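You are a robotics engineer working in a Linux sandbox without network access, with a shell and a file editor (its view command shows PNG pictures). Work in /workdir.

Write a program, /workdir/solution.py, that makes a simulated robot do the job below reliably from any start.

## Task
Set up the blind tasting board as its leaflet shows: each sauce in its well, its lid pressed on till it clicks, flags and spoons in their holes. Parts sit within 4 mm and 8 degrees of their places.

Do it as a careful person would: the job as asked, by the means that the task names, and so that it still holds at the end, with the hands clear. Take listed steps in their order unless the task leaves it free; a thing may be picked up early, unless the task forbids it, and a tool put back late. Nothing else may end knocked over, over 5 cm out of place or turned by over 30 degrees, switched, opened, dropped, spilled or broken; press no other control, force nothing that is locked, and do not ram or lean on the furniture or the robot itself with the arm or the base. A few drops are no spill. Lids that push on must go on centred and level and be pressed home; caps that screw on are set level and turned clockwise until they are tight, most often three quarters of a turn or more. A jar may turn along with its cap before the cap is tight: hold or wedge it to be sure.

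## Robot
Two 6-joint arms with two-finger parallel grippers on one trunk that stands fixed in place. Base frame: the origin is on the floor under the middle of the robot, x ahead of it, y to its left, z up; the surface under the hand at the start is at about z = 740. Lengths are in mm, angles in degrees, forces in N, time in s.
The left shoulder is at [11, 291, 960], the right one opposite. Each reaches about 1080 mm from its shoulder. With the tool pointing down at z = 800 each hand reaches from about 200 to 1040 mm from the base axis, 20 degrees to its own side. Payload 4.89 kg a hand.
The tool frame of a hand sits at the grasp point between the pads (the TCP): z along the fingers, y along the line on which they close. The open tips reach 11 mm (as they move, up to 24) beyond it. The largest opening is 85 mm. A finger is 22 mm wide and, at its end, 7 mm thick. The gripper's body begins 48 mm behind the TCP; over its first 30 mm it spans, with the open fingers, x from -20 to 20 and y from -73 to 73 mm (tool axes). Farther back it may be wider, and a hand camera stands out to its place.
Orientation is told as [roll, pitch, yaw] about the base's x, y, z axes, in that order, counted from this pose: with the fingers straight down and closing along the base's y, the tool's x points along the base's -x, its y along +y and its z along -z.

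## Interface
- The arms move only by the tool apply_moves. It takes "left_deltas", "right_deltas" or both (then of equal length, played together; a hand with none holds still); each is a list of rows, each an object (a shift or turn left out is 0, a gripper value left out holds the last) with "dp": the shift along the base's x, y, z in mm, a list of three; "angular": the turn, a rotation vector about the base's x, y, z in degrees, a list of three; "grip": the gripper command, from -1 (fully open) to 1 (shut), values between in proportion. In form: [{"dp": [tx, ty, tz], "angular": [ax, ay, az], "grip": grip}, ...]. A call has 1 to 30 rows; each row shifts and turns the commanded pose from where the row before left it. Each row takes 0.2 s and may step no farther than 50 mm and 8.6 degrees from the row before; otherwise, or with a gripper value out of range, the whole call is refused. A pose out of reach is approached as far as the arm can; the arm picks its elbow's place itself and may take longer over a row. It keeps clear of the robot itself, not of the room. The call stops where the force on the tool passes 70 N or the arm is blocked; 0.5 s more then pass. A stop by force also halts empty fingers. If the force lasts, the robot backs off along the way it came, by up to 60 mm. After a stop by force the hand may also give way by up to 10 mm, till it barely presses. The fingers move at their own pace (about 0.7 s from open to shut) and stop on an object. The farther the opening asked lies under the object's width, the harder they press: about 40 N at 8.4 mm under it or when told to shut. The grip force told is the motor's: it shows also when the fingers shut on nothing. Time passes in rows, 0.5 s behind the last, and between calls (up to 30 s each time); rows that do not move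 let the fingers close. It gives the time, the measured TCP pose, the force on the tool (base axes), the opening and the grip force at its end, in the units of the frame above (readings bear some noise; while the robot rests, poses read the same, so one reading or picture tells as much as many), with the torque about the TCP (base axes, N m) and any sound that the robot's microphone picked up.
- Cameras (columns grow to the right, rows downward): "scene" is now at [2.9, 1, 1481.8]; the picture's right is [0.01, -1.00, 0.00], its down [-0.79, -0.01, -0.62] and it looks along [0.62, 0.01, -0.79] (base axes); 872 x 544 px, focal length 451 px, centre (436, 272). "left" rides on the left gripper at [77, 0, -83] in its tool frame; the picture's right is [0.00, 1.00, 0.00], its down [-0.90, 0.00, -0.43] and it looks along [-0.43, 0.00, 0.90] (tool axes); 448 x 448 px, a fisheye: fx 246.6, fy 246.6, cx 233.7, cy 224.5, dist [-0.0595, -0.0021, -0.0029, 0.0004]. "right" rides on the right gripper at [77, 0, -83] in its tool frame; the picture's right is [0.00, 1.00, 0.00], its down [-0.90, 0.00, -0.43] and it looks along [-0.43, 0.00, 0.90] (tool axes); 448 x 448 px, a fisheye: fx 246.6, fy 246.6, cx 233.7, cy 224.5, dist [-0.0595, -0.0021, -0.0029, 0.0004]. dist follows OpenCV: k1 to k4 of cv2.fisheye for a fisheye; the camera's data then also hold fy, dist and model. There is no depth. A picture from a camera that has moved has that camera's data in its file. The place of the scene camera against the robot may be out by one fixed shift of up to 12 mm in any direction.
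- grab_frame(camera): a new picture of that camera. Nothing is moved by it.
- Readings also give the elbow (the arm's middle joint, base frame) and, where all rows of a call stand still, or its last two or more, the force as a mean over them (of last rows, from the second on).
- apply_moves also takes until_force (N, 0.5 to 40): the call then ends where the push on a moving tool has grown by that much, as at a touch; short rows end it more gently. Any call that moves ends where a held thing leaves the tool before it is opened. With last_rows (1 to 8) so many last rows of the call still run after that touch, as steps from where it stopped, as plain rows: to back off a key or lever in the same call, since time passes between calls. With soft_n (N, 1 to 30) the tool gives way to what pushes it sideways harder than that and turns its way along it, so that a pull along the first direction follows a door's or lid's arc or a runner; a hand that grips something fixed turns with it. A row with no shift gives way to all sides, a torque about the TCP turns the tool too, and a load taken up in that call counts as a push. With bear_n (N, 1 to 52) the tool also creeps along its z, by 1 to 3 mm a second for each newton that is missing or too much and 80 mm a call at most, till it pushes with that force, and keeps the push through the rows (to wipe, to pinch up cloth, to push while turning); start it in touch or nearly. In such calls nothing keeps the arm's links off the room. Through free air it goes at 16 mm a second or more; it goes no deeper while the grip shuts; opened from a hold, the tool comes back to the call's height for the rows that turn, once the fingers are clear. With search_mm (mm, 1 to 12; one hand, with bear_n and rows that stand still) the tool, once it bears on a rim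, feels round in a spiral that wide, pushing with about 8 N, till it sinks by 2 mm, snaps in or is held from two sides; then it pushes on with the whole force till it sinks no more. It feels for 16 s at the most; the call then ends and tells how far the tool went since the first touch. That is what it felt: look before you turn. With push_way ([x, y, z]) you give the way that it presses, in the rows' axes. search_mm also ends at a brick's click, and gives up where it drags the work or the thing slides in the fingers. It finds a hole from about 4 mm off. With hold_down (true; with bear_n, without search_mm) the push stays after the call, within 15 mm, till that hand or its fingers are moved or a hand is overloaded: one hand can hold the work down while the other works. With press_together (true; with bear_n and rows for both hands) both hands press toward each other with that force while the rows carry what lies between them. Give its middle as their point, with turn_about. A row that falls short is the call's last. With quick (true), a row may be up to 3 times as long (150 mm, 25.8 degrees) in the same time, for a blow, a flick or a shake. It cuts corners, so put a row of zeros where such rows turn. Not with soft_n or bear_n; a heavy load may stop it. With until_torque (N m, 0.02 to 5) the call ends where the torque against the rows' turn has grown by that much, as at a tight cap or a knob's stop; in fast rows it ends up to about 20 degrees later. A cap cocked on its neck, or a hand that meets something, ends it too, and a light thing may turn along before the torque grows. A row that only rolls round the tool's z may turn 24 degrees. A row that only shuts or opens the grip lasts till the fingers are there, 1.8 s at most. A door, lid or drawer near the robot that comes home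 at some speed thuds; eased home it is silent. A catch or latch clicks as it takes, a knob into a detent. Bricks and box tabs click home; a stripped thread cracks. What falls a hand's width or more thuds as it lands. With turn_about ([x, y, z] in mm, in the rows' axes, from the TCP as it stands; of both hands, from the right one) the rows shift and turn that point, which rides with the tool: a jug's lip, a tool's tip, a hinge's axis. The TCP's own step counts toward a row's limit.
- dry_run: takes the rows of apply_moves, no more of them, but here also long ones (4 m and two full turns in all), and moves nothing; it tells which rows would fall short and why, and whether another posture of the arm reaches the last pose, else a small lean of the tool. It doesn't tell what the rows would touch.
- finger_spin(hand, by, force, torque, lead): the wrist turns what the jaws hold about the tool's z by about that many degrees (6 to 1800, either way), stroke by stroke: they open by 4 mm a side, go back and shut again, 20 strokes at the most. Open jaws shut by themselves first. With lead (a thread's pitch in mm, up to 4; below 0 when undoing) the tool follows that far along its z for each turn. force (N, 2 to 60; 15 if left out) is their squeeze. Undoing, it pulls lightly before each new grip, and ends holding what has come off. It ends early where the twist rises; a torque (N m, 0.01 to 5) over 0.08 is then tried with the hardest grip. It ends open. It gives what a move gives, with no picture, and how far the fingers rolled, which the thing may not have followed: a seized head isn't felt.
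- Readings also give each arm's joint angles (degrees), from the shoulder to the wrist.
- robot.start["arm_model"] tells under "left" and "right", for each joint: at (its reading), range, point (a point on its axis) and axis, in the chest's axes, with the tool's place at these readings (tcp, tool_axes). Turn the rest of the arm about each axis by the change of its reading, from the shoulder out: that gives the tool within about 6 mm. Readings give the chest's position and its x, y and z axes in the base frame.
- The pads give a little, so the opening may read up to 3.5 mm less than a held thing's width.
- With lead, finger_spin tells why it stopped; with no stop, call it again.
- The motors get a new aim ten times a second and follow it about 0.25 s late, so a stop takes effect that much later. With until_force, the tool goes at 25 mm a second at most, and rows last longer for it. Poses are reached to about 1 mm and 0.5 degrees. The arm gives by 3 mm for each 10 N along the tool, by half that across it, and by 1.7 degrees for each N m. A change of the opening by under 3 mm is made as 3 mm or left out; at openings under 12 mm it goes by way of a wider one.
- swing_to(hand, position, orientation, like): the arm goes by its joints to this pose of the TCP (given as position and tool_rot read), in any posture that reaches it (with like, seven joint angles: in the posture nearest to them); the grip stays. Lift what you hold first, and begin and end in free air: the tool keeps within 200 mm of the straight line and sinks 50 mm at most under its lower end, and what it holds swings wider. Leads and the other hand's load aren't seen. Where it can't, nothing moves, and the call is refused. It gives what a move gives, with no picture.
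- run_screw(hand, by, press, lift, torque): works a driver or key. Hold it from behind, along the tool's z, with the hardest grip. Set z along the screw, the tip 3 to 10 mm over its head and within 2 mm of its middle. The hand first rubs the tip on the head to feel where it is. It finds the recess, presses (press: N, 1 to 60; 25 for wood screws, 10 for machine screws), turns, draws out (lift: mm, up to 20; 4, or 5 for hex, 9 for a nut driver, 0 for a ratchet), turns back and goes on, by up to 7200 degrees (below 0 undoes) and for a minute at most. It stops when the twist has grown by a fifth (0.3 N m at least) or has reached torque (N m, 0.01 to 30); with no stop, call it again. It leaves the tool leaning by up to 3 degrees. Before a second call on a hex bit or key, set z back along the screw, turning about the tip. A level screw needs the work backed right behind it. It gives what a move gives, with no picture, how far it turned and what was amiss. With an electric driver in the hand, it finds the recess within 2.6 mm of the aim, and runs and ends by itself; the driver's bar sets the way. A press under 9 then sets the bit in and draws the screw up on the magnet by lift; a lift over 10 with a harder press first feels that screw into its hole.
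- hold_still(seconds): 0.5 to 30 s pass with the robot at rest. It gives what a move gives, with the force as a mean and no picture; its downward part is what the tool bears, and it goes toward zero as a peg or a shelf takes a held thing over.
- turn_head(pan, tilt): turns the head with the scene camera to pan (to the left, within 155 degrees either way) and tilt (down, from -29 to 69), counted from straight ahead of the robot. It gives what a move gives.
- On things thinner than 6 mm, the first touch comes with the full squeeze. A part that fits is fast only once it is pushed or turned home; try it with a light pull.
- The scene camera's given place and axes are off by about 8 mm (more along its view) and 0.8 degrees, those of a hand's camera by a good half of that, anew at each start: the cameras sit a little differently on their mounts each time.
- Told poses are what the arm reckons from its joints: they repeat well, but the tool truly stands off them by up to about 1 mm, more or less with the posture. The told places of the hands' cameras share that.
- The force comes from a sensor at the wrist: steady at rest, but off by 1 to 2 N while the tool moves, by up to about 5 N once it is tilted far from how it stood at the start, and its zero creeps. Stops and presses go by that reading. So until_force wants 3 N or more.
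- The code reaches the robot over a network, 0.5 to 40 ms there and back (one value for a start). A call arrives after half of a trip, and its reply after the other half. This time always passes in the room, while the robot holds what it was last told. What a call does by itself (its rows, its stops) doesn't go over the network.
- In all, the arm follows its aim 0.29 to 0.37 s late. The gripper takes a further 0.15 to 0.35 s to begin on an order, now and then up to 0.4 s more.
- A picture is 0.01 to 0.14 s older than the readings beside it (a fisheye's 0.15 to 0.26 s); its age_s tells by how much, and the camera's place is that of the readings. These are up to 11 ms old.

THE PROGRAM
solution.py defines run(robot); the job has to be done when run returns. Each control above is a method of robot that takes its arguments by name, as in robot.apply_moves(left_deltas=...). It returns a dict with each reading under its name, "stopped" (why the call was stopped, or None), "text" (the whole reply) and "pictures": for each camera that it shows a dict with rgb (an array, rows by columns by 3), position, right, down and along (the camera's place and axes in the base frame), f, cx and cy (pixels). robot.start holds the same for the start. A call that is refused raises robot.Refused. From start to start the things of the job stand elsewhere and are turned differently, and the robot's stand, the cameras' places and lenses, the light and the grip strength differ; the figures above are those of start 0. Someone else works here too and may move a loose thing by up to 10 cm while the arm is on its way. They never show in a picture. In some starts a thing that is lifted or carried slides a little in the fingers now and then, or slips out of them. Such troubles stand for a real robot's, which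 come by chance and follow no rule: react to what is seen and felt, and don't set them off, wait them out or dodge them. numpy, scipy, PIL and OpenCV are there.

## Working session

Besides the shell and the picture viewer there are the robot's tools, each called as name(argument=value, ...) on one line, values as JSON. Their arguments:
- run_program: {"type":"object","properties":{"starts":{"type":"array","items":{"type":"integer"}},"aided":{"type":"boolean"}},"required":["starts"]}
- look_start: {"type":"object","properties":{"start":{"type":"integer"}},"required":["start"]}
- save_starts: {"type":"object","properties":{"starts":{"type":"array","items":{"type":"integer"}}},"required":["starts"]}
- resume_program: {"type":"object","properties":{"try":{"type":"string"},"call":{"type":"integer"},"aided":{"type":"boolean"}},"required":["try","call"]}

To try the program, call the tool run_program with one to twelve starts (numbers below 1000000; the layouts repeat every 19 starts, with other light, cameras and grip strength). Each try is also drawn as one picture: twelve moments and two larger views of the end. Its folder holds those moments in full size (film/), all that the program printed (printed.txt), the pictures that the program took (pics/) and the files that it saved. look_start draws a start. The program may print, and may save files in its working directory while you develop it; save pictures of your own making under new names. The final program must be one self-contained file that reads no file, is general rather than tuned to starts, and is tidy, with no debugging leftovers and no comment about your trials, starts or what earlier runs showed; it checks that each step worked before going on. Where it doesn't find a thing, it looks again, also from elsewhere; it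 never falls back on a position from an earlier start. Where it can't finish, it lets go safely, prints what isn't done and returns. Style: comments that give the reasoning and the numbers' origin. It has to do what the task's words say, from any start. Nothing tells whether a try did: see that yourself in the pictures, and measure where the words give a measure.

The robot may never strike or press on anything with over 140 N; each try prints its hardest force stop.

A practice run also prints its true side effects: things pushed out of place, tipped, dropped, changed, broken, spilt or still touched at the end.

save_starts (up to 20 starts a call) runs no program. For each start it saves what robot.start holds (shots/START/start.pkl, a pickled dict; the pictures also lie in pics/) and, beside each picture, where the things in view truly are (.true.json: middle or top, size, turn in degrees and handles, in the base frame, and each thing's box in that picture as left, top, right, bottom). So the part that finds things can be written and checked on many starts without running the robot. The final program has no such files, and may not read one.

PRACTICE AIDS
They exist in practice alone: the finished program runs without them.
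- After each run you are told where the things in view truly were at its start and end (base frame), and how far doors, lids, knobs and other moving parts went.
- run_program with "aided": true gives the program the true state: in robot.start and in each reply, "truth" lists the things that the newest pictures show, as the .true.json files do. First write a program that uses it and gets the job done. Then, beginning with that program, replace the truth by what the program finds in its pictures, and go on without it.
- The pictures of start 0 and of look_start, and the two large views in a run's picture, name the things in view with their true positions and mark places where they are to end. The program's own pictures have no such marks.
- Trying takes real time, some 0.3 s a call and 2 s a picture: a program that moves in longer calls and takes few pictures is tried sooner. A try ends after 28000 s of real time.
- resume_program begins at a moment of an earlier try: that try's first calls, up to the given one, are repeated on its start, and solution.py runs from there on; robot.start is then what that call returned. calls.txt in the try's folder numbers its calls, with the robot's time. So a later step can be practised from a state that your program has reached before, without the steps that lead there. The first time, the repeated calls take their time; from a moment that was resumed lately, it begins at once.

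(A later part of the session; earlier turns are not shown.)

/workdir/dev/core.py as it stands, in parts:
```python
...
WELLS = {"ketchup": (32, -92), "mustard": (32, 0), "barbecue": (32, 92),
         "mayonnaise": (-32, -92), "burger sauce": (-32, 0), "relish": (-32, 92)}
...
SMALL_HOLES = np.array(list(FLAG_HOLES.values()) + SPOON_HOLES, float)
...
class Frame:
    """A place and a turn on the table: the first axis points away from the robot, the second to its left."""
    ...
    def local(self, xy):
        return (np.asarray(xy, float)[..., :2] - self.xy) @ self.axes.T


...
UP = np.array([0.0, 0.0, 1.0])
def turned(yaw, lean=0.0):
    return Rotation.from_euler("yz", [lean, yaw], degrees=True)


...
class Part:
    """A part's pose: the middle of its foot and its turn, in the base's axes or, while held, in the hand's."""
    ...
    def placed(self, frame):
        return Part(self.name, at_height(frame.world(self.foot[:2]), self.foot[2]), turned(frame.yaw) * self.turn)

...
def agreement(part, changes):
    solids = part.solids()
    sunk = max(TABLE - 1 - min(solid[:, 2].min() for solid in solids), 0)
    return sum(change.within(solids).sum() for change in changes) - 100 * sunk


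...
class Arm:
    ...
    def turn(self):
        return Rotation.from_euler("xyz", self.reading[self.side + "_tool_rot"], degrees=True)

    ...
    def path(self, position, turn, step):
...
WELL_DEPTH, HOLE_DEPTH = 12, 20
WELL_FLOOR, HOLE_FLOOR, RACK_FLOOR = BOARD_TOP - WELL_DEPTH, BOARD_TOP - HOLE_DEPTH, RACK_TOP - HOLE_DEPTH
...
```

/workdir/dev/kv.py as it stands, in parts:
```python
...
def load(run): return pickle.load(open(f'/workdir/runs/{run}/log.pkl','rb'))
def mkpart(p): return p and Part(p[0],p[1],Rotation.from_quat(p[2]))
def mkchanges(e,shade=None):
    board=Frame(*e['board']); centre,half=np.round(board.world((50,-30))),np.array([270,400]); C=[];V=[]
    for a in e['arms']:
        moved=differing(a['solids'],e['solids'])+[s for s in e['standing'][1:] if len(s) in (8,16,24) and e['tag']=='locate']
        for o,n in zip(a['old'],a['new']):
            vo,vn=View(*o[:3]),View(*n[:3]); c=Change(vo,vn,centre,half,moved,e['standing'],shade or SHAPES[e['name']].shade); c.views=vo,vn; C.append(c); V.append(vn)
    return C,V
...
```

```bash
cd /workdir/dev/src; cat f_parts.py
```

```text
UP = np.array([0.0, 0.0, 1.0])


def turned(yaw, lean=0.0):
    return Rotation.from_euler("yz", [lean, yaw], degrees=True)


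def prism(outline, *levels):
    return np.vstack([at_height(outline, z) for z in levels])


def disc(radius):
    return radius * SPOKES[::3]


def oblong(a0, a1, b0, b1):
    return np.array([(a0, b0), (a0, b1), (a1, b1), (a1, b0)], float)


class Shape:
    """A kind of part as convex pieces about its own axis z, from its foot up; fingers close on it along y."""

    def __init__(self, pieces, width, opening, squeeze, pinch, depth, slack):
        self.pieces, self.height = pieces, pieces[-1][:, 2].max()
        self.width, self.opening, self.squeeze = width, opening, squeeze
        self.pinch, self.depth, self.slack = pinch, depth, slack
        self.round = width > 20
        self.shade = 0.6 if self.round else 0.24


STEM = [prism(disc(2.6)[::2], z, z + 31) for z in (0, 31)]
BOWL = np.array([(11 * c, y, 92 + 16 * s) for c, s in SPOKES[::4] for y in (-2, 2)])
JAR = Shape([prism(disc(21), 0, 32), prism(disc(19), 32, JAR_HEIGHT)], 41.5, 58, 36, 25.5, 12, 8)
LID = Shape([prism(disc(LID_RADIUS), 0, LID_HEIGHT)], 45.5, 62, 39, 7, 17, 4)
FLAG = Shape(STEM + [prism(oblong(-14, 14, -2.5, 2.5), 62, 84)], 4.8, 36, 0, 73, 12, 13)
SPOON = Shape([prism(disc(3.2)[::2], z, z + 39) for z in (0, 39)] + [BOWL], 4.5, 36, 0, 90, 12, 13)
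SHAPES = {**dict.fromkeys(WELLS, JAR), "lid": LID, **dict.fromkeys(FLAG_HOLES, FLAG), "spoon": SPOON}


class Part:
    """A part's pose: the middle of its foot and its turn, in the base's axes or, while held, in the hand's."""

    def __init__(self, name, foot, turn=turned(0)):
        self.name, self.shape, self.foot, self.turn = name, SHAPES[name], np.array(foot, float), turn
        self.axes = turn.as_matrix()
        self.axis = self.axes[:, 2]
        self.top, self.middle = (self.foot + self.axis * self.shape.height * k for k in (1, 0.5))

    @classmethod
    def standing(cls, name, top):
        return cls(name, top - UP * SHAPES[name].height)

    @classmethod
    def about(cls, name, middle, turn):
        return cls(name, middle - turn.apply(UP) * SHAPES[name].height / 2, turn)

    @property
    def tilt(self):
        return np.degrees(np.arccos(self.axis[2].clip(-1, 1)))

    def solids(self):
        return [self.foot + piece @ self.axes.T for piece in self.shape.pieces]

    def placed(self, frame):
        return Part(self.name, at_height(frame.world(self.foot[:2]), self.foot[2]), turned(frame.yaw) * self.turn)

    def flipped(self):
        return Part(self.name, self.top, self.turn * turned(0, 180))

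    def near(self, other, distance, angle=15):
        return (self.name == other.name and np.linalg.norm(self.middle - other.middle) < distance
                and self.axis @ other.axis > np.cos(np.radians(angle)))


def paint(image, cells, value):
    """Fills the hull of these points, which are given as row and column."""
    cv2.fillConvexPoly(image, cv2.convexHull((cells[:, ::-1] * 16).astype(np.int32)), value, shift=4)


def grown(image, radius):
    size = 2 * round(radius) + 1
    return cv2.dilate(image, cv2.getStructuringElement(cv2.MORPH_ELLIPSE, (size, size)))


class Relief:
    """How high the known things stand, at and within a margin of each spot in the arms' reach."""
    CORNER, SIZE = np.array([100, -600]), np.array([900, 1300])

    def __init__(self, solids, margin):
        z = np.full(self.SIZE, TABLE, np.float32)
        for solid in sorted(solids, key=lambda s: s[:, 2].max()):
            paint(z, solid[:, :2] - self.CORNER, solid[:, 2].max())
        self.z = grown(z, margin)

    def at(self, points):
        cells = np.round(points[..., :2] - self.CORNER).astype(int).clip(0, self.SIZE - 1)
        return self.z[cells[..., 0], cells[..., 1]]

    def overlap(self, points):
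        """How far these points would have to rise to clear everything."""
        return (self.at(points) - points[..., 2]).max()


class Change:
    """Where two pictures from the same viewpoint differ, drawn on the level of the board's top, a millimetre a cell.

    A cell is 1 where something new shows, -1 where nothing does, and 0 where the pictures can't tell."""

    def __init__(self, before, after, centre, half, moved, standing, shade):
        self.eye, self.corner = after.position, centre - half
        plans = [Plan(view, Frame(*centre, 0), half, BOARD_TOP, 1.0) for view in (before, after)]
        old, new = (np.log(cv2.GaussianBlur(plan.rgb, (0, 0), 0.7) + 20) for plan in plans)
        clear = after.shows(at_height(plans[1].xy, BOARD_TOP))
        step = new - self.aligned(old, new, clear)
        step -= np.median(step[clear], 0) if clear.any() else 0
        light = step.mean(-1)
        strength = np.maximum(np.ptp(step, axis=-1) / 0.13, np.maximum(light / 0.16, -light / shade))
        self.cells = (2 * (strength - 1)).clip(-1, 1).astype(np.float32)
        self.cells[(self.cells < 0) & self.covered(standing, 0)] = 0
        self.cells[self.covered(moved, 8) | ~clear] = 0

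    @staticmethod
    def aligned(old, new, clear):
        """The old picture, shifted by the millimetre or so by which the two camera poses disagree."""
        weight = clear.astype(np.float32)
        edges = [cv2.Laplacian(cv2.GaussianBlur(p.mean(-1), (0, 0), 1.5), -1) * weight for p in (old, new)]
        match = cv2.matchTemplate(edges[0], edges[1][3:-3, 3:-3], cv2.TM_CCORR)
        i, j = np.unravel_index(cv2.resize(match, None, fx=5, fy=5, interpolation=cv2.INTER_CUBIC).argmax(), (35, 35))
        shift = np.float32([[1, 0, (17 - j) / 5], [0, 1, (17 - i) / 5]])
        return cv2.warpAffine(old, shift, old.shape[1::-1], borderMode=cv2.BORDER_REPLICATE)

    def scale(self, z):
        return (self.eye[2] - BOARD_TOP) / (self.eye[2] - z)

    def cell_of(self, points):
        return self.eye[:2] - self.corner + (points[:, :2] - self.eye[:2]) * self.scale(points[:, 2:])

    def covered(self, solids, margin):
        mask = np.zeros(self.cells.shape, np.uint8)
        for solid in solids:
            paint(mask, self.cell_of(solid), 1)
        return grown(mask, margin) > 0

    def within(self, solids):
        """The cells that these solids would hide."""
        cells = [self.cell_of(solid) for solid in solids]
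        every = np.vstack(cells)
        low, high = every.min(0).astype(int).clip(0), (every.max(0).astype(int) + 2).clip(0)
        window = self.cells[low[0]:high[0], low[1]:high[1]]
        mask = np.zeros(np.maximum(window.shape, 1), np.uint8)
        for piece in cells:
            paint(mask, piece - low, 1)
        return window[mask > 0] if window.size else np.zeros(0)


def agreement(part, changes):
    solids = part.solids()
    sunk = max(TABLE - 1 - min(solid[:, 2].min() for solid in solids), 0)
    return sum(change.within(solids).sum() for change in changes) - 100 * sunk


def confirmed(part, changes, views, share):
    """Whether so many pictures show something new within the part's outline, filling that share of it."""
    cells = [change.within(part.solids()) for change in changes]
    new, old = np.array([(np.sum(c > 0), np.sum(c < 0)) for c in cells]).T
    return np.sum(new > 80) >= views and new.sum() > share * (new + old).sum()


def settle_pose(part, changes, spread, steps, free=1):
    """Shifts and turns the part by ever smaller random steps, keeping those that fit the pictures better."""
    random, best = np.random.default_rng(0), agreement(part, changes)
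    lever = np.array([0.4 * part.shape.height] * 2 + [8])
    for size in np.geomspace(spread, 0.4, steps):
        step = random.normal(0, size, 6) * (random.random(6) < 0.5) * free
        spin = step[3:] / 20 if part.shape.round else part.turn.apply(step[3:] / lever)
        trial = Part.about(part.name, part.middle + step[:3], Rotation.from_rotvec(spin) * part.turn)
        score = agreement(trial, changes)
        if score >= best:
            part, best = trial, score
    return part


def new_blobs(changes, relief):
    """The clusters of points in space at which the pictures agree on something new, the strongest first."""
    size = changes[0].cells.shape
    xy = changes[0].corner + np.moveaxis(np.mgrid[:size[0]:2, :size[1]:2], 0, -1)
    levels = np.arange(TABLE + 2, TABLE + 112, 3)
    votes = np.zeros((len(levels), *xy.shape[:2]), np.float32)
    for change in changes:
        cells = grown(change.cells, 1)
        for k, z in enumerate(levels):
            at = change.cell_of(at_height(xy, z).reshape(-1, 3)).reshape(xy.shape).astype(np.float32)
            votes[k] += cv2.remap(cells, at[..., 1], at[..., 0], cv2.INTER_LINEAR)
    votes *= levels[:, None, None] > relief.at(xy) - 2
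    labels, count = ndimage.label(votes > max(1.5, 0.55 * votes.max()), np.ones((3, 3, 3)))
    weights = ndimage.sum_labels(votes, labels, range(1, count + 1))
    blobs = [np.nonzero(labels == k + 1) for k in np.argsort(-weights)[:3] if weights[k] > 0.15 * weights.max()]
    return [at_height(xy[i, j], levels[k]) for k, i, j in blobs if len(k) > 20]


def swings(stick):
    """The stick with its stem swung in all directions about its head, which is the easier end to find."""
    head = stick.foot + stick.axis * stick.shape.pinch
    for x, y in np.mgrid[-60:61:5, -60:61:5].reshape(2, -1).T:
        turn = stick.turn * Rotation.from_rotvec([x, y, 0], degrees=True)
        yield Part(stick.name, head - turn.apply(UP) * stick.shape.pinch, turn)


def fit_fallen(name, changes, relief):
    """The pose in which the part best accounts for what is new in the pictures, or None."""
    guesses = []
    for blob in new_blobs(changes, relief):
        middle = blob.mean(0)
        if SHAPES[name].round:
            turns = [turned(0)] + [turned(yaw, lean) for yaw in range(0, 360, 60) for lean in (35, 80)]
            guesses += [Part.about(name, middle, turn) for turn in turns]
        else:
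            way = np.linalg.svd(blob - middle, full_matrices=False)[2][0]
            for axis in (way, -way):
                turn = turned(np.degrees(np.arctan2(axis[1], axis[0])), np.degrees(np.arccos(axis[2])))
                guesses += [Part.about(name, middle - axis * back, turn * turned(spin))
                            for back in (0, 20) for spin in (30, 90, 150)]
    for best, spread, steps in ((len(guesses), 8, 150), (5, 5, 500), (3, 3, 500), (1, 1.5, 300)):
        if guesses and best == 3 and not SHAPES[name].round:
            guesses = [max(swings(guess), key=lambda part: agreement(part, changes)) for guess in guesses[:best]]
        guesses = [settle_pose(guess, changes, spread, steps) for guess in guesses[:best]]
        guesses.sort(key=lambda part: -agreement(part, changes))
    if not guesses or not confirmed(guesses[0], changes, 2, 0.45):
        return None
    part = guesses[0]
    lean, yaw = 90 * round(part.tilt / 90), np.degrees(np.arctan2(part.axis[1], part.axis[0]))
    if part.shape.round and abs(part.tilt - lean) < 17:
        return settle_pose(Part.about(name, part.middle, turned(yaw, lean)), changes, 3, 300, np.array([1, 1, 1, 0, 0, 1]))
    return part


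def facing(views, part, radius, height, side):
    """Colours on a circle about the part's axis, where the surface, which faces that way, is turned to a camera."""
    out = at_height(SPOKES, 0) @ part.axes.T
    points = part.foot + radius * out + height * part.axis
    normals = side[0] * out + side[1] * part.axis
    colours = [np.zeros((0, 3))]
    for view in views:
        sight = view.position - points
        seen = (normals * sight).sum(1) > 0.3 * np.linalg.norm(sight, axis=1)
        colours.append(view.sample(points[None])[0][seen & view.shows(points)])
    return np.vstack(colours)


def right_way_round(part, views):
    """A jar's or lid's outline is the same both ways round: the pale neck, or the flat top, tells which end is which."""
    if part.shape is JAR:
        def neck(jar):
            colours = np.vstack([facing(views, jar, 19, 37, (1, 0)), facing(views, jar, 18, JAR_HEIGHT, (0, 1))])
            return np.median(pallor(colours)) if len(colours) else 0
        return max(part, part.flipped(), key=neck)
    if part.shape is LID:
        part = part if part.axis[2] > 0 else part.flipped()
        return part.flipped() if hollow(views, part) else part
    return part


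def hollow(views, lid):
    """Whether the lid shows its inside: that has a ring 6 to 30 % darker than floor and rim, the top less than 3 %."""
    points = lid.top + at_height(SPOKES[:, None] * np.arange(2, 25)[:, None], 0) @ lid.axes.T
    dips = []
    for view in views:
        sight = view.position - lid.top
        if view.shows(lid.top) and sight @ lid.axis > 0.6 * np.linalg.norm(sight):
            light = view.sample(points).mean(-1) + 1
            inward, outward = np.maximum.accumulate(light, 1), np.maximum.accumulate(light[:, ::-1], 1)[:, ::-1]
            dips.append(np.median((1 - light / np.minimum(inward, outward)).max(1)))
    return bool(dips) and np.median(dips) > 0.055
```

```bash
cd /workdir/dev; cat t_loc.py; ls keeps; tail -n 45 ../solution.py; python t_off.py '018*' | tail -24
```

```text
"""t_loc.py glob kind: refit of all kept 'locate' cases"""
from kv import *
import glob,os,time
SKIP=[('016_start16',n) for n in (1235,1260,1285,1310,1333,1356,1379,1571,1598,1621,1671,1723)]+[('016_start18',n) for n in (1515,1540,1564,1589,1640,1768,1801,1826,1852,1884,1919,1946,1980)]+[('016_start16',n) for n in (883,907,932,956,981,1006,1032)]+[('016_start18',n) for n in (618,651,685,709,733,765,789,1045,1068,1092,1118,1141,1166,1190)]
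def cases(pat,kind):
    for d in sorted(glob.glob('/workdir/runs/'+pat)):
        run=os.path.basename(d); f=f'/workdir/dev/keeps/{run}.pkl'
        if not os.path.exists(f):
            os.makedirs('/workdir/dev/keeps',exist_ok=True); pickle.dump(load(run)[1],open(f,'wb'))
        for e in pickle.load(open(f,'rb')):
            if (run,e['n']) in SKIP: continue
            if e['tag']=='locate' and SHAPES[e['name']].round==(kind=='round'): yield run,e
def truth(e,part):
    T=sorted((t for t in e['truth'] if e['name'] in t['name']),key=lambda t:np.linalg.norm(np.array(t['centre'])-(part.middle if part else 0)))
    return T and (T[0]['centre'],T[0]['tilt'],T[0]['yaw'])
def level(p,C):
    lean=90*round(p.tilt/90); yaw=np.degrees(np.arctan2(p.axis[1],p.axis[0]))
    return settle_pose(Part.about(p.name,p.middle,turned(yaw,lean)),C,3,300,np.array([1,1,1,0,0,1]))
if __name__=='__main__':
  np.set_printoptions(precision=1,suppress=True,linewidth=200)
  for run,e in cases(sys.argv[1],sys.argv[2]):
    C,V=mkchanges(e); old=mkpart(e['part'])
    p=fit_fallen(e['name'],C,Relief(e['solids'],0)); p=p and right_way_round(p,V)
    s=lambda p:p and f'{p.middle} t{p.tilt:.0f} a{agreement(p,C):.0f}'
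    print(run[:3]+run[9:],e['n'],e['name'],'| old',s(old),'| new',s(p),'| T',truth(e,p or old),flush=True)
015_start14.pkl
015_start15.pkl
016_start16.pkl
016_start17.pkl
016_start18.pkl
016_start19.pkl
018_start20.pkl
018_start21.pkl
018_start22.pkl
018_start23.pkl
018_start24.pkl
018_start25.pkl
018_start26.pkl
018_start27.pkl
018_start28.pkl
018_start29.pkl
020_start22.pkl
020_start25.pkl
020_start29.pkl
load_015_start14.pkl
load_015_start15.pkl
load_016_start16.pkl
load_016_start17.pkl
load_016_start18.pkl
load_016_start19.pkl
    if step.__name__ == 'place':
        kind = 'jar' if args[0].shape is JAR else 'lid' if args[0].shape is LID else 'stick'
        _D['armed'] = _D['rng'].random() < _DROP.get(kind, 0); _D['rows'] = _D['rng'].integers(1, 46 if kind == 'stick' else 32)
    return _attempt(self, step, *args)
Job.attempt = _att
def _drop(self, rows, **o):
    if self.held and _D['armed'] and not o.get('bear_n'):
        if _D['rows'] < len(rows):
            k = _D['rows']; _D['armed'] = False; sh = self.held.shape
            g = lambda gap: float(np.clip(1 - gap / 42.6, -1, 1))
            rows = [dict(r) for r in rows]; rows[k]['grip'] = g(sh.width + 9)
            self.reading = self.robot.apply_moves(**{self.side + '_deltas': rows}, **o)
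            note('FORCED DROP', self.held.name, 'row', k, 'of', len(rows), 'end', self.load.foot)
            self.robot.hold_still(seconds=1); self.opening = self.gap; self.let_go()
            raise Setback('it slipped out of the fingers')
        _D['rows'] -= len(rows)
    return _play(self, rows, **o)
Arm.play = _drop
def run(robot):
    p = _Proxy(robot); _D['rng'] = np.random.default_rng(int(abs(robot.start['left_position'][0] * 1000 + robot.start['pictures']['scene']['rgb'].sum())) + _SEED)
    try:
        _run(p)
        _LOG.append(dict(n=_N[0], tag='end', pic=robot.grab_frame(camera='scene')['pictures']['scene'], side='scene'))
    except Exception:
        note(traceback.format_exc()); raise
    finally:
        pickle.dump((_LOG, _KEEP), open('log.pkl', 'wb'))
_DROP, _SEED = {}, 0
def _spy2(self, place):
    a=self.arm; key=place.name
    a.rise(HOVER); T=[x for x in a.look().truth_ if key in x['name']]
    x=min(T,key=lambda x:np.linalg.norm(x['centre']-place.middle)) if T else None
    return x and (np.round(x['centre']-place.middle,1)[:2],x['tilt'],x['yaw'])
Job.spy=_spy2
def _run(robot):
    job=Job(robot); job.attempt(job.get_bearings)
    for name,ab,n in [(c,FLAG_HOLES[c],3) for c in ('white','purple')]+[('spoon',ab,4) for ab in SPOON_HOLES]:
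        goal=Part(name,[*ab,HOLE_FLOOR],turned(90)); job.tried=[]
        job.pick_stick(goal.placed(job.scene.board))
        for k in range(n):
            job.insert(goal); place=goal.placed(job.scene.board)
            note('RELEASED',name,job.spy(place))
            if k<n-1: job.tried=[]; job.pinch(place); job.arm.rise(job.arm.position[2]+40,step=6)
        job.scene.done.append(goal); job.arm.rise(HOVER)
    job.park()
20 980 [-2.9 -2.3] 3.7 5 -90.0 [745.0, 855.0] [-0.5 -0.3]
20 1038 [0.2 1.6] 1.6 0 -90.0 [746.0, 854.0] [-0.6 -0.5]
21 1090 [-3.   0.9] 3.1 3 -89.0 [746.0, 854.0] [ 0.8 -0.2]
21 1130 [0.8 3. ] 3.1 3 -90.0 [745.0, 855.0] [-0.4  0.1]
22 1269 [2.8 3.5] 4.5 5 -90.0 [745.0, 855.0] [ 0.9 -0.6]
22 1308 [-2.6  0.4] 2.6 4 -90.0 [746.0, 854.0] [-0.1 -0. ]
23 1170 [0.  0.4] 0.4 0 -90.0 [746.0, 854.0] [0.4 0.6]
23 1210 [-2.   3.3] 3.8 4 -89.0 [745.0, 855.0] [0.  0.5]
23 1345 [0.  0.3] 0.3 0 -90.0 [746.0, 854.0] [0.2 0.9]
24 994 [-0.5 -0. ] 0.5 0 -90.0 [746.0, 854.0] [-0.4 -0. ]
24 1040 [-1.4 -2. ] 2.4 2 -90.0 [746.0, 854.0] [-0.9  0.2]
25 986 [-2.1  0.4] 2.1 2 -90.0 [746.0, 854.0] [-0.6 -1. ]
25 1073 [-2.6  1.6] 3.1 4 -89.0 [746.0, 854.0] [-1.  -0.3]
26 1098 [-1.8  3.2] 3.7 4 -90.0 [745.0, 855.0] [-0.2 -0.2]
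26 1145 [-1.7  2.1] 2.7 4 -89.0 [745.0, 855.0] [-0.  -0.2]
27 1323 [-1.   3.6] 3.8 4 -89.0 [745.0, 855.0] [ 0.3 -0.7]
27 1356 [0.4 0.6] 0.7 0 -89.0 [746.0, 854.0] [ 0.1 -0.3]
28 1003 [0.5 2.1] 2.2 3 -90.0 [746.0, 854.0] [ 0.7 -0.3]
28 1052 [-2.7  3.2] 4.2 4 -90.0 [745.0, 855.0] [ 0.5 -0.3]
29 1032 [-2.2  2.2] 3.1 3 -89.0 [746.0, 854.0] [ 0.6 -0.4]
29 1066 [ 0.6 -0.8] 1.0 2 -90.0 [746.0, 854.0] [ 0.4 -0.5]
59 [1.1 1.9 2.5 2.8] Counter({np.float64(4.0): 29, np.float64(3.0): 19, np.float64(2.0): 7, np.float64(1.0): 4}) [ 0.1 -0.3]
```

```bash
cd /workdir/dev; cat kv.py | head -40; cat > t_lean.py <<'E'
from t_loc import *
np.set_printoptions(precision=1,suppress=True,linewidth=200)
def leaning(place,changes):
    pivot=place.foot+UP*HOLE_DEPTH/2
    def leant(x,y):
        tip=Rotation.from_rotvec(place.turn.apply([x,y,0]),degrees=True)
        return Part(place.name,pivot+tip.apply(place.foot-pivot),tip*place.turn)
    return max((leant(x,y) for x,y in np.mgrid[-5:5.1:.5,-5:5.1:.5].reshape(2,-1).T),key=lambda p:agreement(p,changes))
E_=[]
for d in sorted(glob.glob('/workdir/runs/'+sys.argv[1])):
    run=os.path.basename(d); f=f'keeps/{run}.pkl'
    for e in pickle.load(open(f,'rb')):
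        if e['tag']!='stands' or e['name']!='spoon': continue
        p=mkpart(e['part']); T=[t for t in e['truth'] if e['name'] in t['name']]
        if not T: continue
        t=min(T,key=lambda t:np.linalg.norm(t['centre']-p.middle)); b=Frame(*e['board'])
        J=[x for x in e['truth'] if 'sample' in x['name'] and 'lid' not in x['name']]
        corr=np.mean([b.local(x['centre'])-min(map(np.array,WELLS.values()),key=lambda w:np.linalg.norm(w-b.local(x['centre']))) for x in J],0) if J else 0
        ab=b.local(t['centre'])-corr; h=min(SMALL_HOLES,key=lambda h:np.linalg.norm(h-ab)); o=ab-h
        place=Part('spoon',[*h,HOLE_FLOOR],turned(90)).placed(b)
        C,V=mkchanges(e); q=leaning(place,C); f=b.local(q.middle)-h
        print(run[-2:],e['n'],'true',o,t['tilt'],'fit',f,round(q.tilt,1),'err',f-o); E_.append(f-o)
print(np.mean(E_,0),np.std(E_,0))
E
python t_lean.py '018*'
```

```text
"""kv.py RUN n: change maps of a kept entry"""
import sys; from data import *
import core; from core import *
def load(run): return pickle.load(open(f'/workdir/runs/{run}/log.pkl','rb'))
def mkpart(p): return p and Part(p[0],p[1],Rotation.from_quat(p[2]))
def mkchanges(e,shade=None):
    board=Frame(*e['board']); centre,half=np.round(board.world((50,-30))),np.array([270,400]); C=[];V=[]
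    for a in e['arms']:
        moved=differing(a['solids'],e['solids'])+[s for s in e['standing'][1:] if len(s) in (8,16,24) and e['tag']=='locate']
        for o,n in zip(a['old'],a['new']):
            vo,vn=View(*o[:3]),View(*n[:3]); c=Change(vo,vn,centre,half,moved,e['standing'],shade or SHAPES[e['name']].shade); c.views=vo,vn; C.append(c); V.append(vn)
    return C,V
def draw(e,C,part,at=None,r=130):
    ims=[];lab=[]
    for k,c in enumerate(C):
        P=[Plan(v,Frame(*(c.corner+[270,400]),0),np.array([270,400]),BOARD_TOP,1.0).rgb for v in c.views]
        m=np.zeros(c.cells.shape+(3,)); m[...,0]=c.cells.clip(0)*255; m[...,2]=(-c.cells).clip(0)*120; m[c.cells==0]=70
        if part:
            mask=c.covered(part.solids(),0).astype(np.uint8); edge=cv2.dilate(mask,np.ones((3,3)))-mask; m[edge>0]=(0,255,0)
        for im in (*P,m):
            if at is not None:
                i,j=c.cell_of(np.array([at]))[0].astype(int); im=np.pad(im,((300,300),(300,300),(0,0)))[i+300-r:i+300+r,j+300-r:j+300+r]
            else: im=cv2.resize(im,None,fx=.55,fy=.55,interpolation=cv2.INTER_AREA)
            ims.append(im[::-1,::-1])
    n=len(C)
    if at is None: sheet(ims,3)
    else: sheet([ims[3*k+j] for j in range(3) for k in range(n)],n)
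if __name__=='__main__':
    e=[e for e in load(sys.argv[1])[1] if e['n']==int(sys.argv[2])][0]
    C,V=mkchanges(e); part=mkpart(e['part'])
    at=None if len(sys.argv)<4 else part.middle if sys.argv[3]=='p' else np.array(eval(sys.argv[3]),float)
    draw(e,C,part,at)
20 980 true [-2.9 -2.3] 5 fit [-3.1 -1.5] 4.5 err [-0.2  0.8]
20 1038 true [0.2 1.6] 0 fit [0.  3.5] 4.5 err [-0.2  1.8]
21 1090 true [-3.   0.9] 3 fit [-2.3  0.8] 3.2 err [ 0.7 -0.1]
21 1130 true [0.8 3. ] 3 fit [0.4 2.7] 3.5 err [-0.4 -0.3]
22 1269 true [2.8 3.5] 5 fit [2.7 3.1] 5.3 err [-0.2 -0.5]
22 1308 true [-2.6  0.4] 4 fit [-3.5  0.8] 4.6 err [-0.9  0.4]
23 1170 true [0.  0.4] 0 fit [-0.8  0.4] 1.1 err [-0.8  0. ]
23 1210 true [-2.   3.3] 4 fit [-1.5  3.8] 5.4 err [0.4 0.5]
23 1345 true [0.  0.3] 0 fit [-0.4  3.8] 5.0 err [-0.4  3.5]
24 994 true [-0.5 -0. ] 0 fit [0. 0.] 0.0 err [0.5 0. ]
24 1040 true [-1.4 -2. ] 2 fit [-1.5 -1.9] 3.2 err [-0.2  0.1]
25 986 true [-2.1  0.4] 2 fit [-2.3  1.2] 3.4 err [-0.2  0.8]
25 1073 true [-2.6  1.6] 4 fit [-2.3  3.8] 5.8 err [0.3 2.2]
26 1098 true [-1.8  3.2] 4 fit [-2.7  3.8] 6.1 err [-0.8  0.6]
26 1145 true [-1.7  2.1] 4 fit [-1.9  3.8] 5.6 err [-0.2  1.8]
27 1323 true [-1.   3.6] 4 fit [-1.9  3.5] 5.1 err [-1.  -0.2]
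27 1356 true [0.4 0.6] 0 fit [0.4 3.1] 4.0 err [0.  2.4]
28 1003 true [0.5 2.1] 3 fit [0.4 1.9] 2.5 err [-0.1 -0.2]
28 1052 true [-2.7  3.2] 4 fit [-1.9  3.1] 4.7 err [ 0.8 -0.2]
29 1032 true [-2.2  2.2] 3 fit [-2.3  1.9] 3.9 err [-0.1 -0.2]
29 1066 true [ 0.6 -0.8] 2 fit [ 0.  -1.2] 1.5 err [-0.6 -0.4]
[-0.2  0.6] [0.5 1.1]
```

```bash
cd /workdir; ls runs/019_start22; grep -l stand_up -r runs/019_start22 dev/*.py 2>/dev/null; cat runs/019_start*/notes.txt | grep -v "lowered\|rack\|calib\|picked" | cut -c1-200 | head -70
```

```text
calls.txt
film
film.png
log.pkl
notes.txt
pics
printed.txt
solution.py
runs/019_start22/solution.py
runs/019_start22/log.pkl
[116] stands white (array([432.6 , -98.19, 789.58]), 'tilt', 4, 'axis', array([ 0.02, -0.06,  1.  ])) extra True TRUTH [([433.0, -99.0, 788.0], 3, -90.0)]
[136] STOP stopped in row 3 (right hand): it sank and bears again, or is held from two sides; the commanded pose is now the measured one
[136] searched [  0.3  -0.3 -18.6] [0.7, 0.5, 1.1]
[154] stands teal (array([368.9 , -99.43, 789.85]), 'tilt', 3, 'axis', array([-0.01, -0.06,  1.  ])) extra True TRUTH [([369.0, -99.0, 788.0], 4, -90.0)]
[175] STOP stopped in row 3 (right hand): it sank and bears again, or is held from two sides; the commanded pose is now the measured one
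[175] searched [ -0.3  -0.3 -18.6] [0.2, 0.6, 1.3]
[182] RELEASED (array([-2.4, -2.8]), 5, -90.0)
[187] cage 24.0
[191] caged (array([-2.4,  1.2]), 4, -91.0)
[195] cage 7.9
[199] caged (array([-2.4,  1.2]), 4, -90.0)
[217] STOP stopped in row 3 (right hand): it sank and bears again, or is held from two sides; the commanded pose is now the measured one
[217] searched [ -0.2  -1.4 -19.3] [0.2, 0.2, 1.7]
[224] RELEASED (array([-2.6,  1. ]), 4, -90.0)
[229] cage 24.0
[233] caged (array([-2.6,  0. ]), 4, -90.0)
[242] cage 6.0
[246] caged (array([-2.6,  2. ]), 4, -91.0)
[264] searched [ -0.4  -5.2 -18.7] [-0.3, 5.5, 8.2]
[271] RELEASED (array([0.6, 1.1]), 0, -90.0)
[281] cage 24.0
[285] caged (array([0.6, 1.1]), 0, -90.0)
[292] cage 6.0
[296] caged (array([0.6, 1.1]), 0, -90.0)
[332] searched [ -4.9   3.2 -19.9] [6.3, -3.9, 6.7]
[339] RELEASED (array([-1.5,  0.1]), 3, -90.0)
[344] cage 24.0
[348] caged (array([-1.5,  0.1]), 3, -90.0)
[352] cage 7.9
[356] caged (array([-0.5, -0.9]), 2, -90.0)
[377] RELEASED (array([ 0.5, -0.1]), 0, -90.0)
[382] cage 24.0
[386] caged (array([ 0.5, -0.1]), 0, -90.0)
[390] cage 7.9
[394] caged (array([ 0.5, -0.1]), 0, -90.0)
[410] RELEASED (array([ 0.5, -0.2]), 0, -90.0)
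[415] cage 24.0
[419] caged (array([ 0.5, -0.2]), 0, -90.0)
[428] cage 6.0
[432] caged (array([ 0.5, -0.2]), 0, -90.0)
[113] stands white (array([484.33,  52.22, 793.03]), 'tilt', 2, 'axis', array([-0.01, -0.03,  1.  ])) extra True TRUTH [([484.0, 51.0, 788.0], 4, -90.0)]
[132] STOP stopped in row 3 (left hand): it sank and bears again, or is held from two sides; the commanded pose is now the measured one
[132] searched [ -2.9   4.6 -19. ] [0.6, 0.0, -0.2]
[150] stands teal (array([420.79,  50.91, 791.14]), 'tilt', 1, 'axis', array([ 0.02, -0.01,  1.  ])) extra True TRUTH [([420.0, 51.0, 788.0], 4, -90.0)]
[170] searched [ -4.3   2.  -18.8] [4.8, -4.7, 7.3]
[177] RELEASED (array([ 1. , -3.1]), 4, -89.0)
[183] cage 24.0
[187] caged (array([1. , 0.9]), 3, -89.0)
[196] cage 6.0
[200] caged (array([-1. , -3.1]), 4, -90.0)
[218] STOP stopped in row 3 (left hand): it sank and bears again, or is held from two sides; the commanded pose is now the measured one
[218] searched [ -0.6   0.2 -18.9] [-0.7, -0.3, -0.3]
[225] RELEASED (array([-1., -3.]), 4, -90.0)
[235] cage 24.0
[239] caged (array([0., 0.]), 0, -90.0)
[243] cage 6.0
[247] caged (array([0., 0.]), 0, -90.0)
[265] searched [ -2.2   3.5 -20.1] [1.2, 0.3, 8.5]
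[272] RELEASED (array([-2.9, -1. ]), 3, -88.0)
[277] cage 24.0
[281] caged (array([-2.9, -1. ]), 3, -88.0)
[285] cage 8.0
[289] caged (array([ 1.1, -1. ]), 2, -90.0)
[321] searched [  1.1   5.2 -20.9] [-4.4, -3.2, 8.8]
[328] RELEASED (array([-0.9, -1.3]), 0, -90.0)
[333] cage 24.0
[337] caged (array([-0.9, -1.3]), 0, -90.0)
[342] cage 6.0
[346] caged (array([-0.9, -1.3]), 0, -90.0)
[364] STOP stopped in row 3 (left hand): it sank and bears again, or is held from two sides; the commanded pose is now the measured one
```

```bash
cd /workdir/dev/src; cat e_scene.py c_round.py d_rack.py
```

```text
WELL_DEPTH, HOLE_DEPTH = 12, 20
WELL_FLOOR, HOLE_FLOOR, RACK_FLOOR = BOARD_TOP - WELL_DEPTH, BOARD_TOP - HOLE_DEPTH, RACK_TOP - HOLE_DEPTH
LID_ON_JAR = WELL_FLOOR + 45.5
BOARD_OUTLINE = BOARD_FRONT, BOARD_BACK, BOARD_RIGHT, BOARD_LEFT


def solids_of(parts):
    return [solid for part in parts for solid in part.solids()]


class Scene:
    """What is known of the things on the table. Parts in the rack and on the board are kept in their frames."""

    def __init__(self):
        self.board = self.rack = None
        self.loose, self.done = [], []
        self.racked = [Part(name, [*slot, RACK_FLOOR], turned(90)) for slot in RACK_SLOTS for name in ("white", "spoon")]
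        self.rack_read = False

    def parts(self):
        return self.loose + [p.placed(self.rack) for p in self.racked] + [p.placed(self.board) for p in self.done]

    def standing(self):
        """The solids of the rack and of all known parts."""
        bar = self.rack.world(oblong(-RACK_HALF[0], RACK_HALF[0], -RACK_HALF[1], RACK_HALF[1]))
        return [prism(bar, TABLE, RACK_TOP)] + solids_of(self.parts())

    def solids(self):
        return [prism(self.board.world(oblong(*BOARD_OUTLINE)), TABLE, BOARD_TOP)] + self.standing()

    def forget(self, part):
        self.loose = [p for p in self.loose if np.linalg.norm(p.middle[:2] - part.middle[:2]) > 30]

    def note_parts(self, view):
        """Enters the jars and lids that this picture shows standing on the table, and gives them."""
        height = view.position[2] - TABLE
        frame = Frame(*view.position[:2] + 0.1 * height * unit(self.board.yaw), self.board.yaw)
        seated = [part.name for part in self.done if part.shape is JAR]
        parts = [Part.standing(name, top) for name, top in find_parts(view, frame, (0.65 * height, 0.85 * height))
                 if name not in seated and not box(self.board.local(top), *BOARD_OUTLINE)]
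        for part in parts:
            self.forget(part)
            self.loose = [p for p in self.loose if p.name != part.name or p.shape is LID] + [part]
        return parts

    def read_rack(self, view):
        """Tells the flags by their colours; the two slots without a plate at that height hold the spoons."""
        seen = [plate_colour(view, self.rack, slot, RACK_FLOOR) for slot in RACK_SLOTS]
        names = [*FLAG_COLOURS, "spoon", "spoon"]
        cost = [[colour_distance(colour, FLAG_COLOURS.get(name, NO_FLAG)) for colour in seen] for name in names]
        slots = [RACK_SLOTS[k] for k in linear_sum_assignment(cost)[1]]
        self.racked = [Part(name, [*slot, RACK_FLOOR], turned(90)) for name, slot in zip(names, slots)]
        self.rack_read = True


def differing(one, other):
    """The solids that are in only one of the two lists."""
    def missing(these, those):
        return [a for a in these if not any(a.shape == b.shape and (abs(a - b) < (5, 5, 1)).all() for b in those)]
    return missing(one, other) + missing(other, one)


class Grip:
    """A way to take a part: the hand is spun about the part's axis and leant away from it.

    Without a station the pads close where they usually do; with one, that far over the part's foot."""

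    def __init__(self, part, spin, lean, station=None, opening=None):
        shape, askew = part.shape, abs((lean + 180) % 360 - 180)
        self.part, self.turn, self.opening = part, part.turn * turned(spin, lean), opening or shape.opening
        self.way = self.turn.apply(UP)
        self.widest = 31 if station == shape.pinch and not shape.round else shape.width + 4.5
        self.ready = station is None and askew < 31
        self.passable = askew > 74 and (shape.round or (station or np.inf) < 46)
        self.sound = askew < 51 if station is None and not shape.round else shape.round or askew > 39
        if station is None and shape.round:
            station = shape.pinch + 9 * np.sin(np.radians(askew)) if askew < 51 else shape.height / 2
        self.tcp = part.foot + part.axis * (station or shape.pinch) + self.way * shape.depth

    def shift(self, by):
        self.part, self.tcp = Part(self.part.name, self.part.foot + by, self.part.turn), self.tcp + by

    def held(self, tcp):
        """The part in the axes of a hand that has closed on it with its TCP there."""
        inverse = self.turn.inv()
        return Part(self.part.name, inverse.apply(self.part.foot - tcp) * [1, 0, 1], inverse * self.part.turn)

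    def like(self, other):
        return np.linalg.norm(self.tcp - other.tcp) < 12 and (self.turn * other.turn.inv()).magnitude() < 0.4


def grips_on(part, steepest):
    """The grips on this part for which the hand tilts by no more than that."""
    shape, up = part.shape, part.axes[2]
    spins = np.degrees(np.arctan2(up[1], up[0])) + np.arange(0, 360, 15)
    if shape.round:
        holds = [(spin, None, None) for spin in spins]
    else:
        faces, edges = [(spin, None, None) for spin in (0, 180)], [(spin, shape.pinch, 44) for spin in (90, 270)]
        holds = faces + edges + [(spin, station, 17) for spin in spins for station in range(1, shape.pinch - 21, 6)]
    for spin, station, opening in holds:
        upright = np.degrees(np.arctan2(up[:2] @ unit(spin), up[2]))
        for lean in upright + np.arange(-45, 46, 15):
            grip = Grip(part, spin, lean, station, opening)
            *tilt, yaw = tilt_and_yaw(grip.turn)
            if grip.sound and np.hypot(*tilt) <= steepest + 1 and abs(yaw) < 106:
                yield grip


def ranked_grips(part, solids, steepest, things):
    """The grips that keep clear of the known things, each with a cost; things maps what else is seen near the part."""
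    tight, wide = Relief(solids, 2), Relief(solids, 8)
    for grip in grips_on(part, steepest):
        hand = np.vstack([hand_points(grip.opening), hand_points(part.shape.width)])
        points = grip.tcp + grip.turn.apply(hand)
        back = max(tight.overlap(points), 0) / grip.way[2]
        sweep = points + grip.way * (back + np.array([0.5, 20, 45, 80, 115]))[:, None, None]
        if back > part.shape.slack or tight.overlap(sweep) > 0:
            continue
        *tilt, yaw = tilt_and_yaw(grip.turn)
        cost = (0 if grip.ready else 20 if grip.passable else 60) + 0.7 * np.hypot(*tilt) + abs(yaw) / 30
        cost += back + np.clip(wide.overlap(sweep), 0, 20)
        if not part.shape.round and grip.passable:
            cost += np.linalg.norm(grip.tcp - grip.way * part.shape.depth - part.foot - 35 * part.axis) / 5
        if things is not None:
            cells = np.round((points[:, :2] - part.foot[:2]) / 2 + 65).astype(int).clip(0, 130)
            cost += 0.15 * things[cells[:, 0], cells[:, 1]] @ np.exp((TABLE - points[:, 2]) / 50)
        yield cost, grip


JAR_HEIGHT, JAR_MOUTH, LID_HEIGHT, LID_RADIUS = 41.0, 16.6, 12.0, 23.0
SPOKES = unit(np.arange(0, 360, 7.5)).T


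def pallor(rgb):
    return (rgb.min(-1) + 4) / (rgb.max(-1) + 4)


def blueness(rgb):
    return np.log(rgb[..., 2] + 10)


def around(view, centre, radii):
    """Colours on circles about a point: one row for each spoke, one column for each radius."""
    return view.sample(at_height(np.add(centre[:2], SPOKES[:, None] * np.array(radii, float)[:, None]), centre[2]))


def fit_circle(view, centre, radius, feature):
    """Fits a level circle to where the feature rises outward. Gives its middle, radius and the share of it seen."""
    circle, z = np.array([*centre[:2], radius], float), centre[2]
    for reach in (4.0, 2.5, 2.0):
        radii = circle[2] + np.arange(-reach - 1, reach + 1.1, 0.25)
        profiles = feature(around(view, [*circle[:2], z], radii))
        profiles = (np.roll(profiles, 1, 0) + 2 * profiles + np.roll(profiles, -1, 0)) / 4
        slope = np.gradient(cv2.GaussianBlur(profiles, (9, 1), 2), axis=1)[:, 4:-4].clip(1e-5)
        weight = (slope / slope.max(1, keepdims=True)) ** 6
        edge = circle[:2] + SPOKES * (weight @ radii[4:-4] / weight.sum(1))[:, None]
        sharp = (slope.max(1) / np.median(slope.max(1))).clip(0, 1)

        def errors(c):
            return np.append((np.linalg.norm(edge - c[:2], axis=1) - c[2]) * sharp, 0.3 * (c[2] - radius))

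        circle = least_squares(errors, circle, loss="cauchy", f_scale=0.5).x
    seen = np.mean((abs(errors(circle)[:-1]) < sharp) & (sharp > 0.3))
    return np.array([*circle[:2], z]), circle[2], seen


def fit_mouth(view, centre, sauce):
    return fit_circle(view, centre, JAR_MOUTH, pallor if sauce == "mayonnaise" else lambda rgb: rgb[..., 2])


def fit_lid(view, centre):
    return fit_circle(view, centre, LID_RADIUS, lambda rgb: -rgb[..., 2])


def fit_top(view, centre, name):
    return fit_lid(view, centre) if name == "lid" else fit_mouth(view, centre, name)


def sauce_in(view, centre):
    colours = around(view, centre, [4, 7, 10, 12]).reshape(-1, 3)
    colour = np.median(colours[pallor(colours) <= np.median(pallor(colours))], 0)
    red, green = colour[:2] - colour[2]
    if max(red, green) < 12:
        return None
    hue = green / max(red, 1)
    if pallor(colour) > 0.66:
        return "mayonnaise" if 0.65 < hue < 1.05 and colour[0] > 70 else None
    if hue > 1.15:
        return "relish"
    if hue > 0.6:
        return "mustard"
    if hue < 0.14:
        return "ketchup"
    return "barbecue" if red < 68 else "burger sauce"


def bright_rings(view, frame, half, z, radius):
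    plan = Plan(view, frame, np.add(half, 30), z, 1.5)
    r = np.hypot(*np.mgrid[-20:21, -20:21]) * plan.step - radius
    blue = blueness(plan.rgb)
    score = mean_under(blue, abs(r) < 1.6) - mean_under(blue, abs(r - 6.5) < 2)
    peaks = (score > 0.22) & (score == cv2.dilate(score, np.ones((15, 15))))
    return at_height(plan.xy[20:-20, 20:-20][peaks[20:-20, 20:-20]], z)


def jar_at(view, guess):
    """The sauce and the middle of the mouth of an open jar near this point, or None."""
    sauce = sauce_in(view, guess)
    if sauce is None:
        return None
    centre, radius, seen = fit_mouth(view, guess, sauce)
    inside, neck = pallor(around(view, centre, [12, 18])).T
    ring = np.median(neck - inside) / max(1 - np.median(inside), 0.1)
    if (seen > 0.55 and abs(radius - JAR_MOUTH) < 1.8 and sauce_in(view, centre) == sauce
            and np.median(neck) > 0.68 and ring > (0.15 if sauce == "mayonnaise" else 0.4)):
        return sauce, centre
    return None


def lid_at(view, guess):
    if np.percentile(pallor(around(view, guess, [0, 6, 12, 17])), 10) < 0.85:
        return None
    centre, radius, seen = fit_lid(view, guess)
    top = around(view, centre, [0, 6, 12, 19])
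    if seen > 0.6 and abs(radius - LID_RADIUS) < 1.5 and np.percentile(top, 5) > 0.6 * np.median(top) > 50:
        return "lid", centre
    return None


def top_near(view, name, top, reach):
    """The middle of the top of such a jar or lid, if one shows within that reach of this point."""
    found = (lid_at if name == "lid" else jar_at)(view, top)
    return found[1] if found and found[0] == name and np.linalg.norm(found[1] - top) < reach else None


def find_parts(view, frame, half):
    """Name and top of each open jar and lid that stands on the table in this area."""
    jars = [jar_at(view, p) for p in bright_rings(view, frame, half, TABLE + JAR_HEIGHT, 18)]
    lids = [lid_at(view, p) for p in bright_rings(view, frame, half, TABLE + LID_HEIGHT, 20)]
    return ([jar for jar in jars if jar]
            + [lid for lid in lids if lid and np.mean(pallor(around(view, lid[1], [34])) < 0.72) > 0.4])


def clutter(view, xy):
    """A map about xy of all that is neither bare wood nor flat tape."""
    plan = Plan(view, Frame(*xy, 0), (130, 130), TABLE + 15, 2.0)
    rgb = cv2.GaussianBlur(plan.rgb, (0, 0), 0.8)
    hue = (rgb[..., 1] - rgb[..., 2]) / np.maximum(rgb[..., 0] - rgb[..., 2], 1)
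    wood = (hue > 0.42) & (hue < 0.72) & (pallor(rgb) > 0.36) & (pallor(rgb) < 0.74)
    dark = ((rgb.max(-1) < 75) & ~wood).astype(np.uint8)
    tape = dark - cv2.morphologyEx(dark, cv2.MORPH_OPEN, cv2.getStructuringElement(cv2.MORPH_ELLIPSE, (13, 13)))
    other = cv2.morphologyEx((~wood & (tape == 0)).astype(np.uint8), cv2.MORPH_OPEN, np.ones((3, 3)))
    return cv2.GaussianBlur(other.astype(np.float32), (0, 0), 2.5)


RACK_TOP, RACK_HALF = TABLE + 24, np.array([21.0, 172.0])
RACK_SLOTS = [(0, 154 - 44 * k) for k in range(8)]
FLAG_COLOURS = {"white": (118, 112, 108), "blue": (48, 59, 98), "pink": (98, 52, 65),
                "teal": (31, 73, 70), "black": (30, 27, 27), "purple": (74, 50, 83)}
NO_FLAG = (100, 82, 66)


def find_rack(view, frame, half):
    plan = Plan(view, frame, np.add(half, 200), RACK_TOP - 12, 2.5)
    rgb = plan.rgb
    hue = (rgb[..., 1] - rgb[..., 2]) / np.maximum(rgb[..., 0] - rgb[..., 2], 1)
    brown = (hue > 0.05) & (hue < 0.43) & (pallor(rgb) < 0.82) & (rgb[..., 0] > rgb[..., 1])
    brown = brown.astype(np.float32)
    offsets = np.moveaxis(np.mgrid[-80:81, -80:81], 0, -1) * plan.step
    outline = -RACK_HALF[0], RACK_HALF[0], -RACK_HALF[1], RACK_HALF[1]
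    green = np.log(rgb[..., 1] + 4)
    best = (0.0, None)
    for yaw in range(-36, 37, 2):
        ab = Frame(0, 0, yaw).local(offsets)
        inside, rim = box(ab, *outline), box(ab, *outline, 12) & ~box(ab, *outline)
        score = ((mean_under(brown, inside) - mean_under(brown, rim)).clip(0)
                 * (mean_under(green, rim) - mean_under(green, inside)).clip(0))[80:-80, 80:-80]
        i, j = np.unravel_index(score.argmax(), score.shape)
        if score[i, j] > best[0]:
            best = score[i, j], Frame(*plan.xy[i + 80, j + 80], frame.yaw + yaw)
    return best[1] if best[0] > 0.06 else None


def fit_rack(view, rack):
    """Fits the rack's outline: its top edges, and its foot on the sides that face the camera."""
    start, half = rack, RACK_HALF
    for reach in (9, 5, 3):
        across, edges = np.arange(-reach - 1.5, reach + 1.6, 0.5), []
        for axis, count in ((0, 24), (1, 5)):
            for sign in (-1, 1):
                out, along = np.eye(2)[axis] * sign, np.eye(2)[1 - axis]
                z = TABLE if rack.local(view.position) @ out > half[axis] else RACK_TOP
                for t in np.linspace(-1, 1, count) * (half[1 - axis] - 6):
                    ab = out * half[axis] + (t + np.arange(-2, 3))[:, None, None] * along + across[:, None] * out
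                    rgb = view.sample(at_height(rack.world(ab), z)).mean(0)
                    slope = np.gradient(cv2.GaussianBlur(rgb[None, :, 1], (7, 1), 1.5)[0])[3:-3]
                    k = slope.argmax()
                    if slope[k] > 0.012 * rgb[k + 3, 1] and pallor(rgb[[k, k + 6]]).max() < 0.8:
                        weight = (slope.clip(0) / slope[k]) ** 6
                        edges.append([*rack.world(ab[2, 3:-3].T @ weight / weight.sum()), *out, half[axis]])
        edges = np.array(edges).reshape(-1, 5)

        def errors(p):
            off = (Frame(*p).local(edges[:, :2]) * edges[:, 2:4]).sum(1) - edges[:, 4]
            return np.append(off, 0.02 * (p - [*start.xy, start.yaw]))

        fit = least_squares(errors, [*rack.xy, rack.yaw], loss="cauchy", f_scale=0.7)
        rack = Frame(*fit.x)
    good = abs(fit.fun[:-3]) < 1.2
    sides = [np.sum(good & (edges[:, 2:4] == out).all(1)) for out in ((1, 0), (-1, 0), (0, 1), (0, -1))]
    return rack if min(sides[:2]) >= 6 and sum(sides[:2]) >= 20 else None


def plate_colour(view, frame, ab, foot):
    b, z = np.meshgrid(np.arange(-9.0, 10), foot + np.arange(66.0, 82))
    points = at_height(frame.world(np.add(ab, np.stack([0 * b - 2, b], -1))), z)
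    return np.median(view.sample(points).reshape(-1, 3), 0)


def colour_distance(one, other):
    ratio = np.log(np.add(one, 4) / np.add(other, 4))
    return np.linalg.norm(ratio - 0.75 * ratio.mean())
```

```bash
cd /workdir; grep -n -A22 "def stand_up" runs/019_start22/solution.py | head -70; cat runs/019_start2[59]/notes.txt | grep "RELEASED\|cage" | cut -c1-100 | tail -34
```

```text
1392:    def stand_up(self, spoon):
1393-        """Cages the bowl, by its edges and then by its faces, without gripping it."""
1394-        arm = self.arm
1395-        for askew, opening, cage in ((90 * arm.outward, 42, 24), (0, 24, 7)):
1396-            grip = self.facing_stick(spoon, askew)
1397-            arm.grip(opening)
1398-            arm.travel(grip.tcp + UP * 40, grip.turn, grip.tcp[2] + 40)
1399-            if arm.feel(grip.tcp + UP * 10):
1400-                arm.centre(-UP * 20, spoon.foot)
1401-                arm.grip(cage)
1402-                note("cage", arm.gap)
1403-                arm.grip(opening)
1404-            arm.back_off(30)
1405-            note("caged", self.spy(spoon))
1406-
1407-    def press_lid(self, place):
1408-        """Presses on the lid's middle with the shut fingertips, harder step by step, till it clicks."""
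1409-        arm = self.arm
1410-        above = place.top + UP * (tip_reach(0) + 12)
1411-        arm.grip(0)
1412-        arm.travel(above, arm.turn, TABLE + 150)
1413-        idle = arm.lift_force
1414-        arm.lower(above[2] - 16, step=1.5)
[416] cage 24.0
[420] caged (array([0.1, 0.1]), 0, -90.0)
[424] cage 6.0
[428] caged (array([0.1, 0.1]), 0, -90.0)
[204] RELEASED (array([ 0.3, -0.2]), 0, -90.0)
[212] cage 24.0
[216] caged (array([ 0.3, -0.2]), 0, -90.0)
[225] cage 8.0
[229] caged (array([ 0.3, -0.2]), 0, -90.0)
[250] RELEASED (array([ 2.7, -1.7]), 3, -90.0)
[255] cage 24.0
[259] caged (array([2.7, 0.3]), 3, -90.0)
[263] cage 6.0
[267] caged (array([ 0.7, -0.7]), 0, -90.0)
[287] RELEASED (array([-0.8,  2.8]), 4, -89.0)
[293] cage 24.0
[297] caged (array([ 2.2, -0.2]), 3, -85.0)
[306] cage 6.0
[310] caged (array([ 0.2, -0.2]), 0, -90.0)
[354] RELEASED (array([ 0.4, -0.3]), 0, -90.0)
[364] cage 24.0
[368] caged (array([ 0.4, -0.3]), 0, -90.0)
[376] cage 8.0
[380] caged (array([ 0.4, -0.3]), 0, -90.0)
[411] RELEASED (array([-2.7,  1.7]), 4, -90.0)
[421] cage 24.0
[425] caged (array([-2.7, -1.3]), 4, -89.0)
[433] cage 6.0
[437] caged (array([-2.7, -0.3]), 4, -90.0)
[458] RELEASED (array([-2.7, -1.3]), 4, -90.0)
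[468] cage 24.0
[472] caged (array([-2.7,  0.7]), 4, -90.0)
[481] cage 6.0
[485] caged (array([1.3, 2.7]), 4, -90.0)
```

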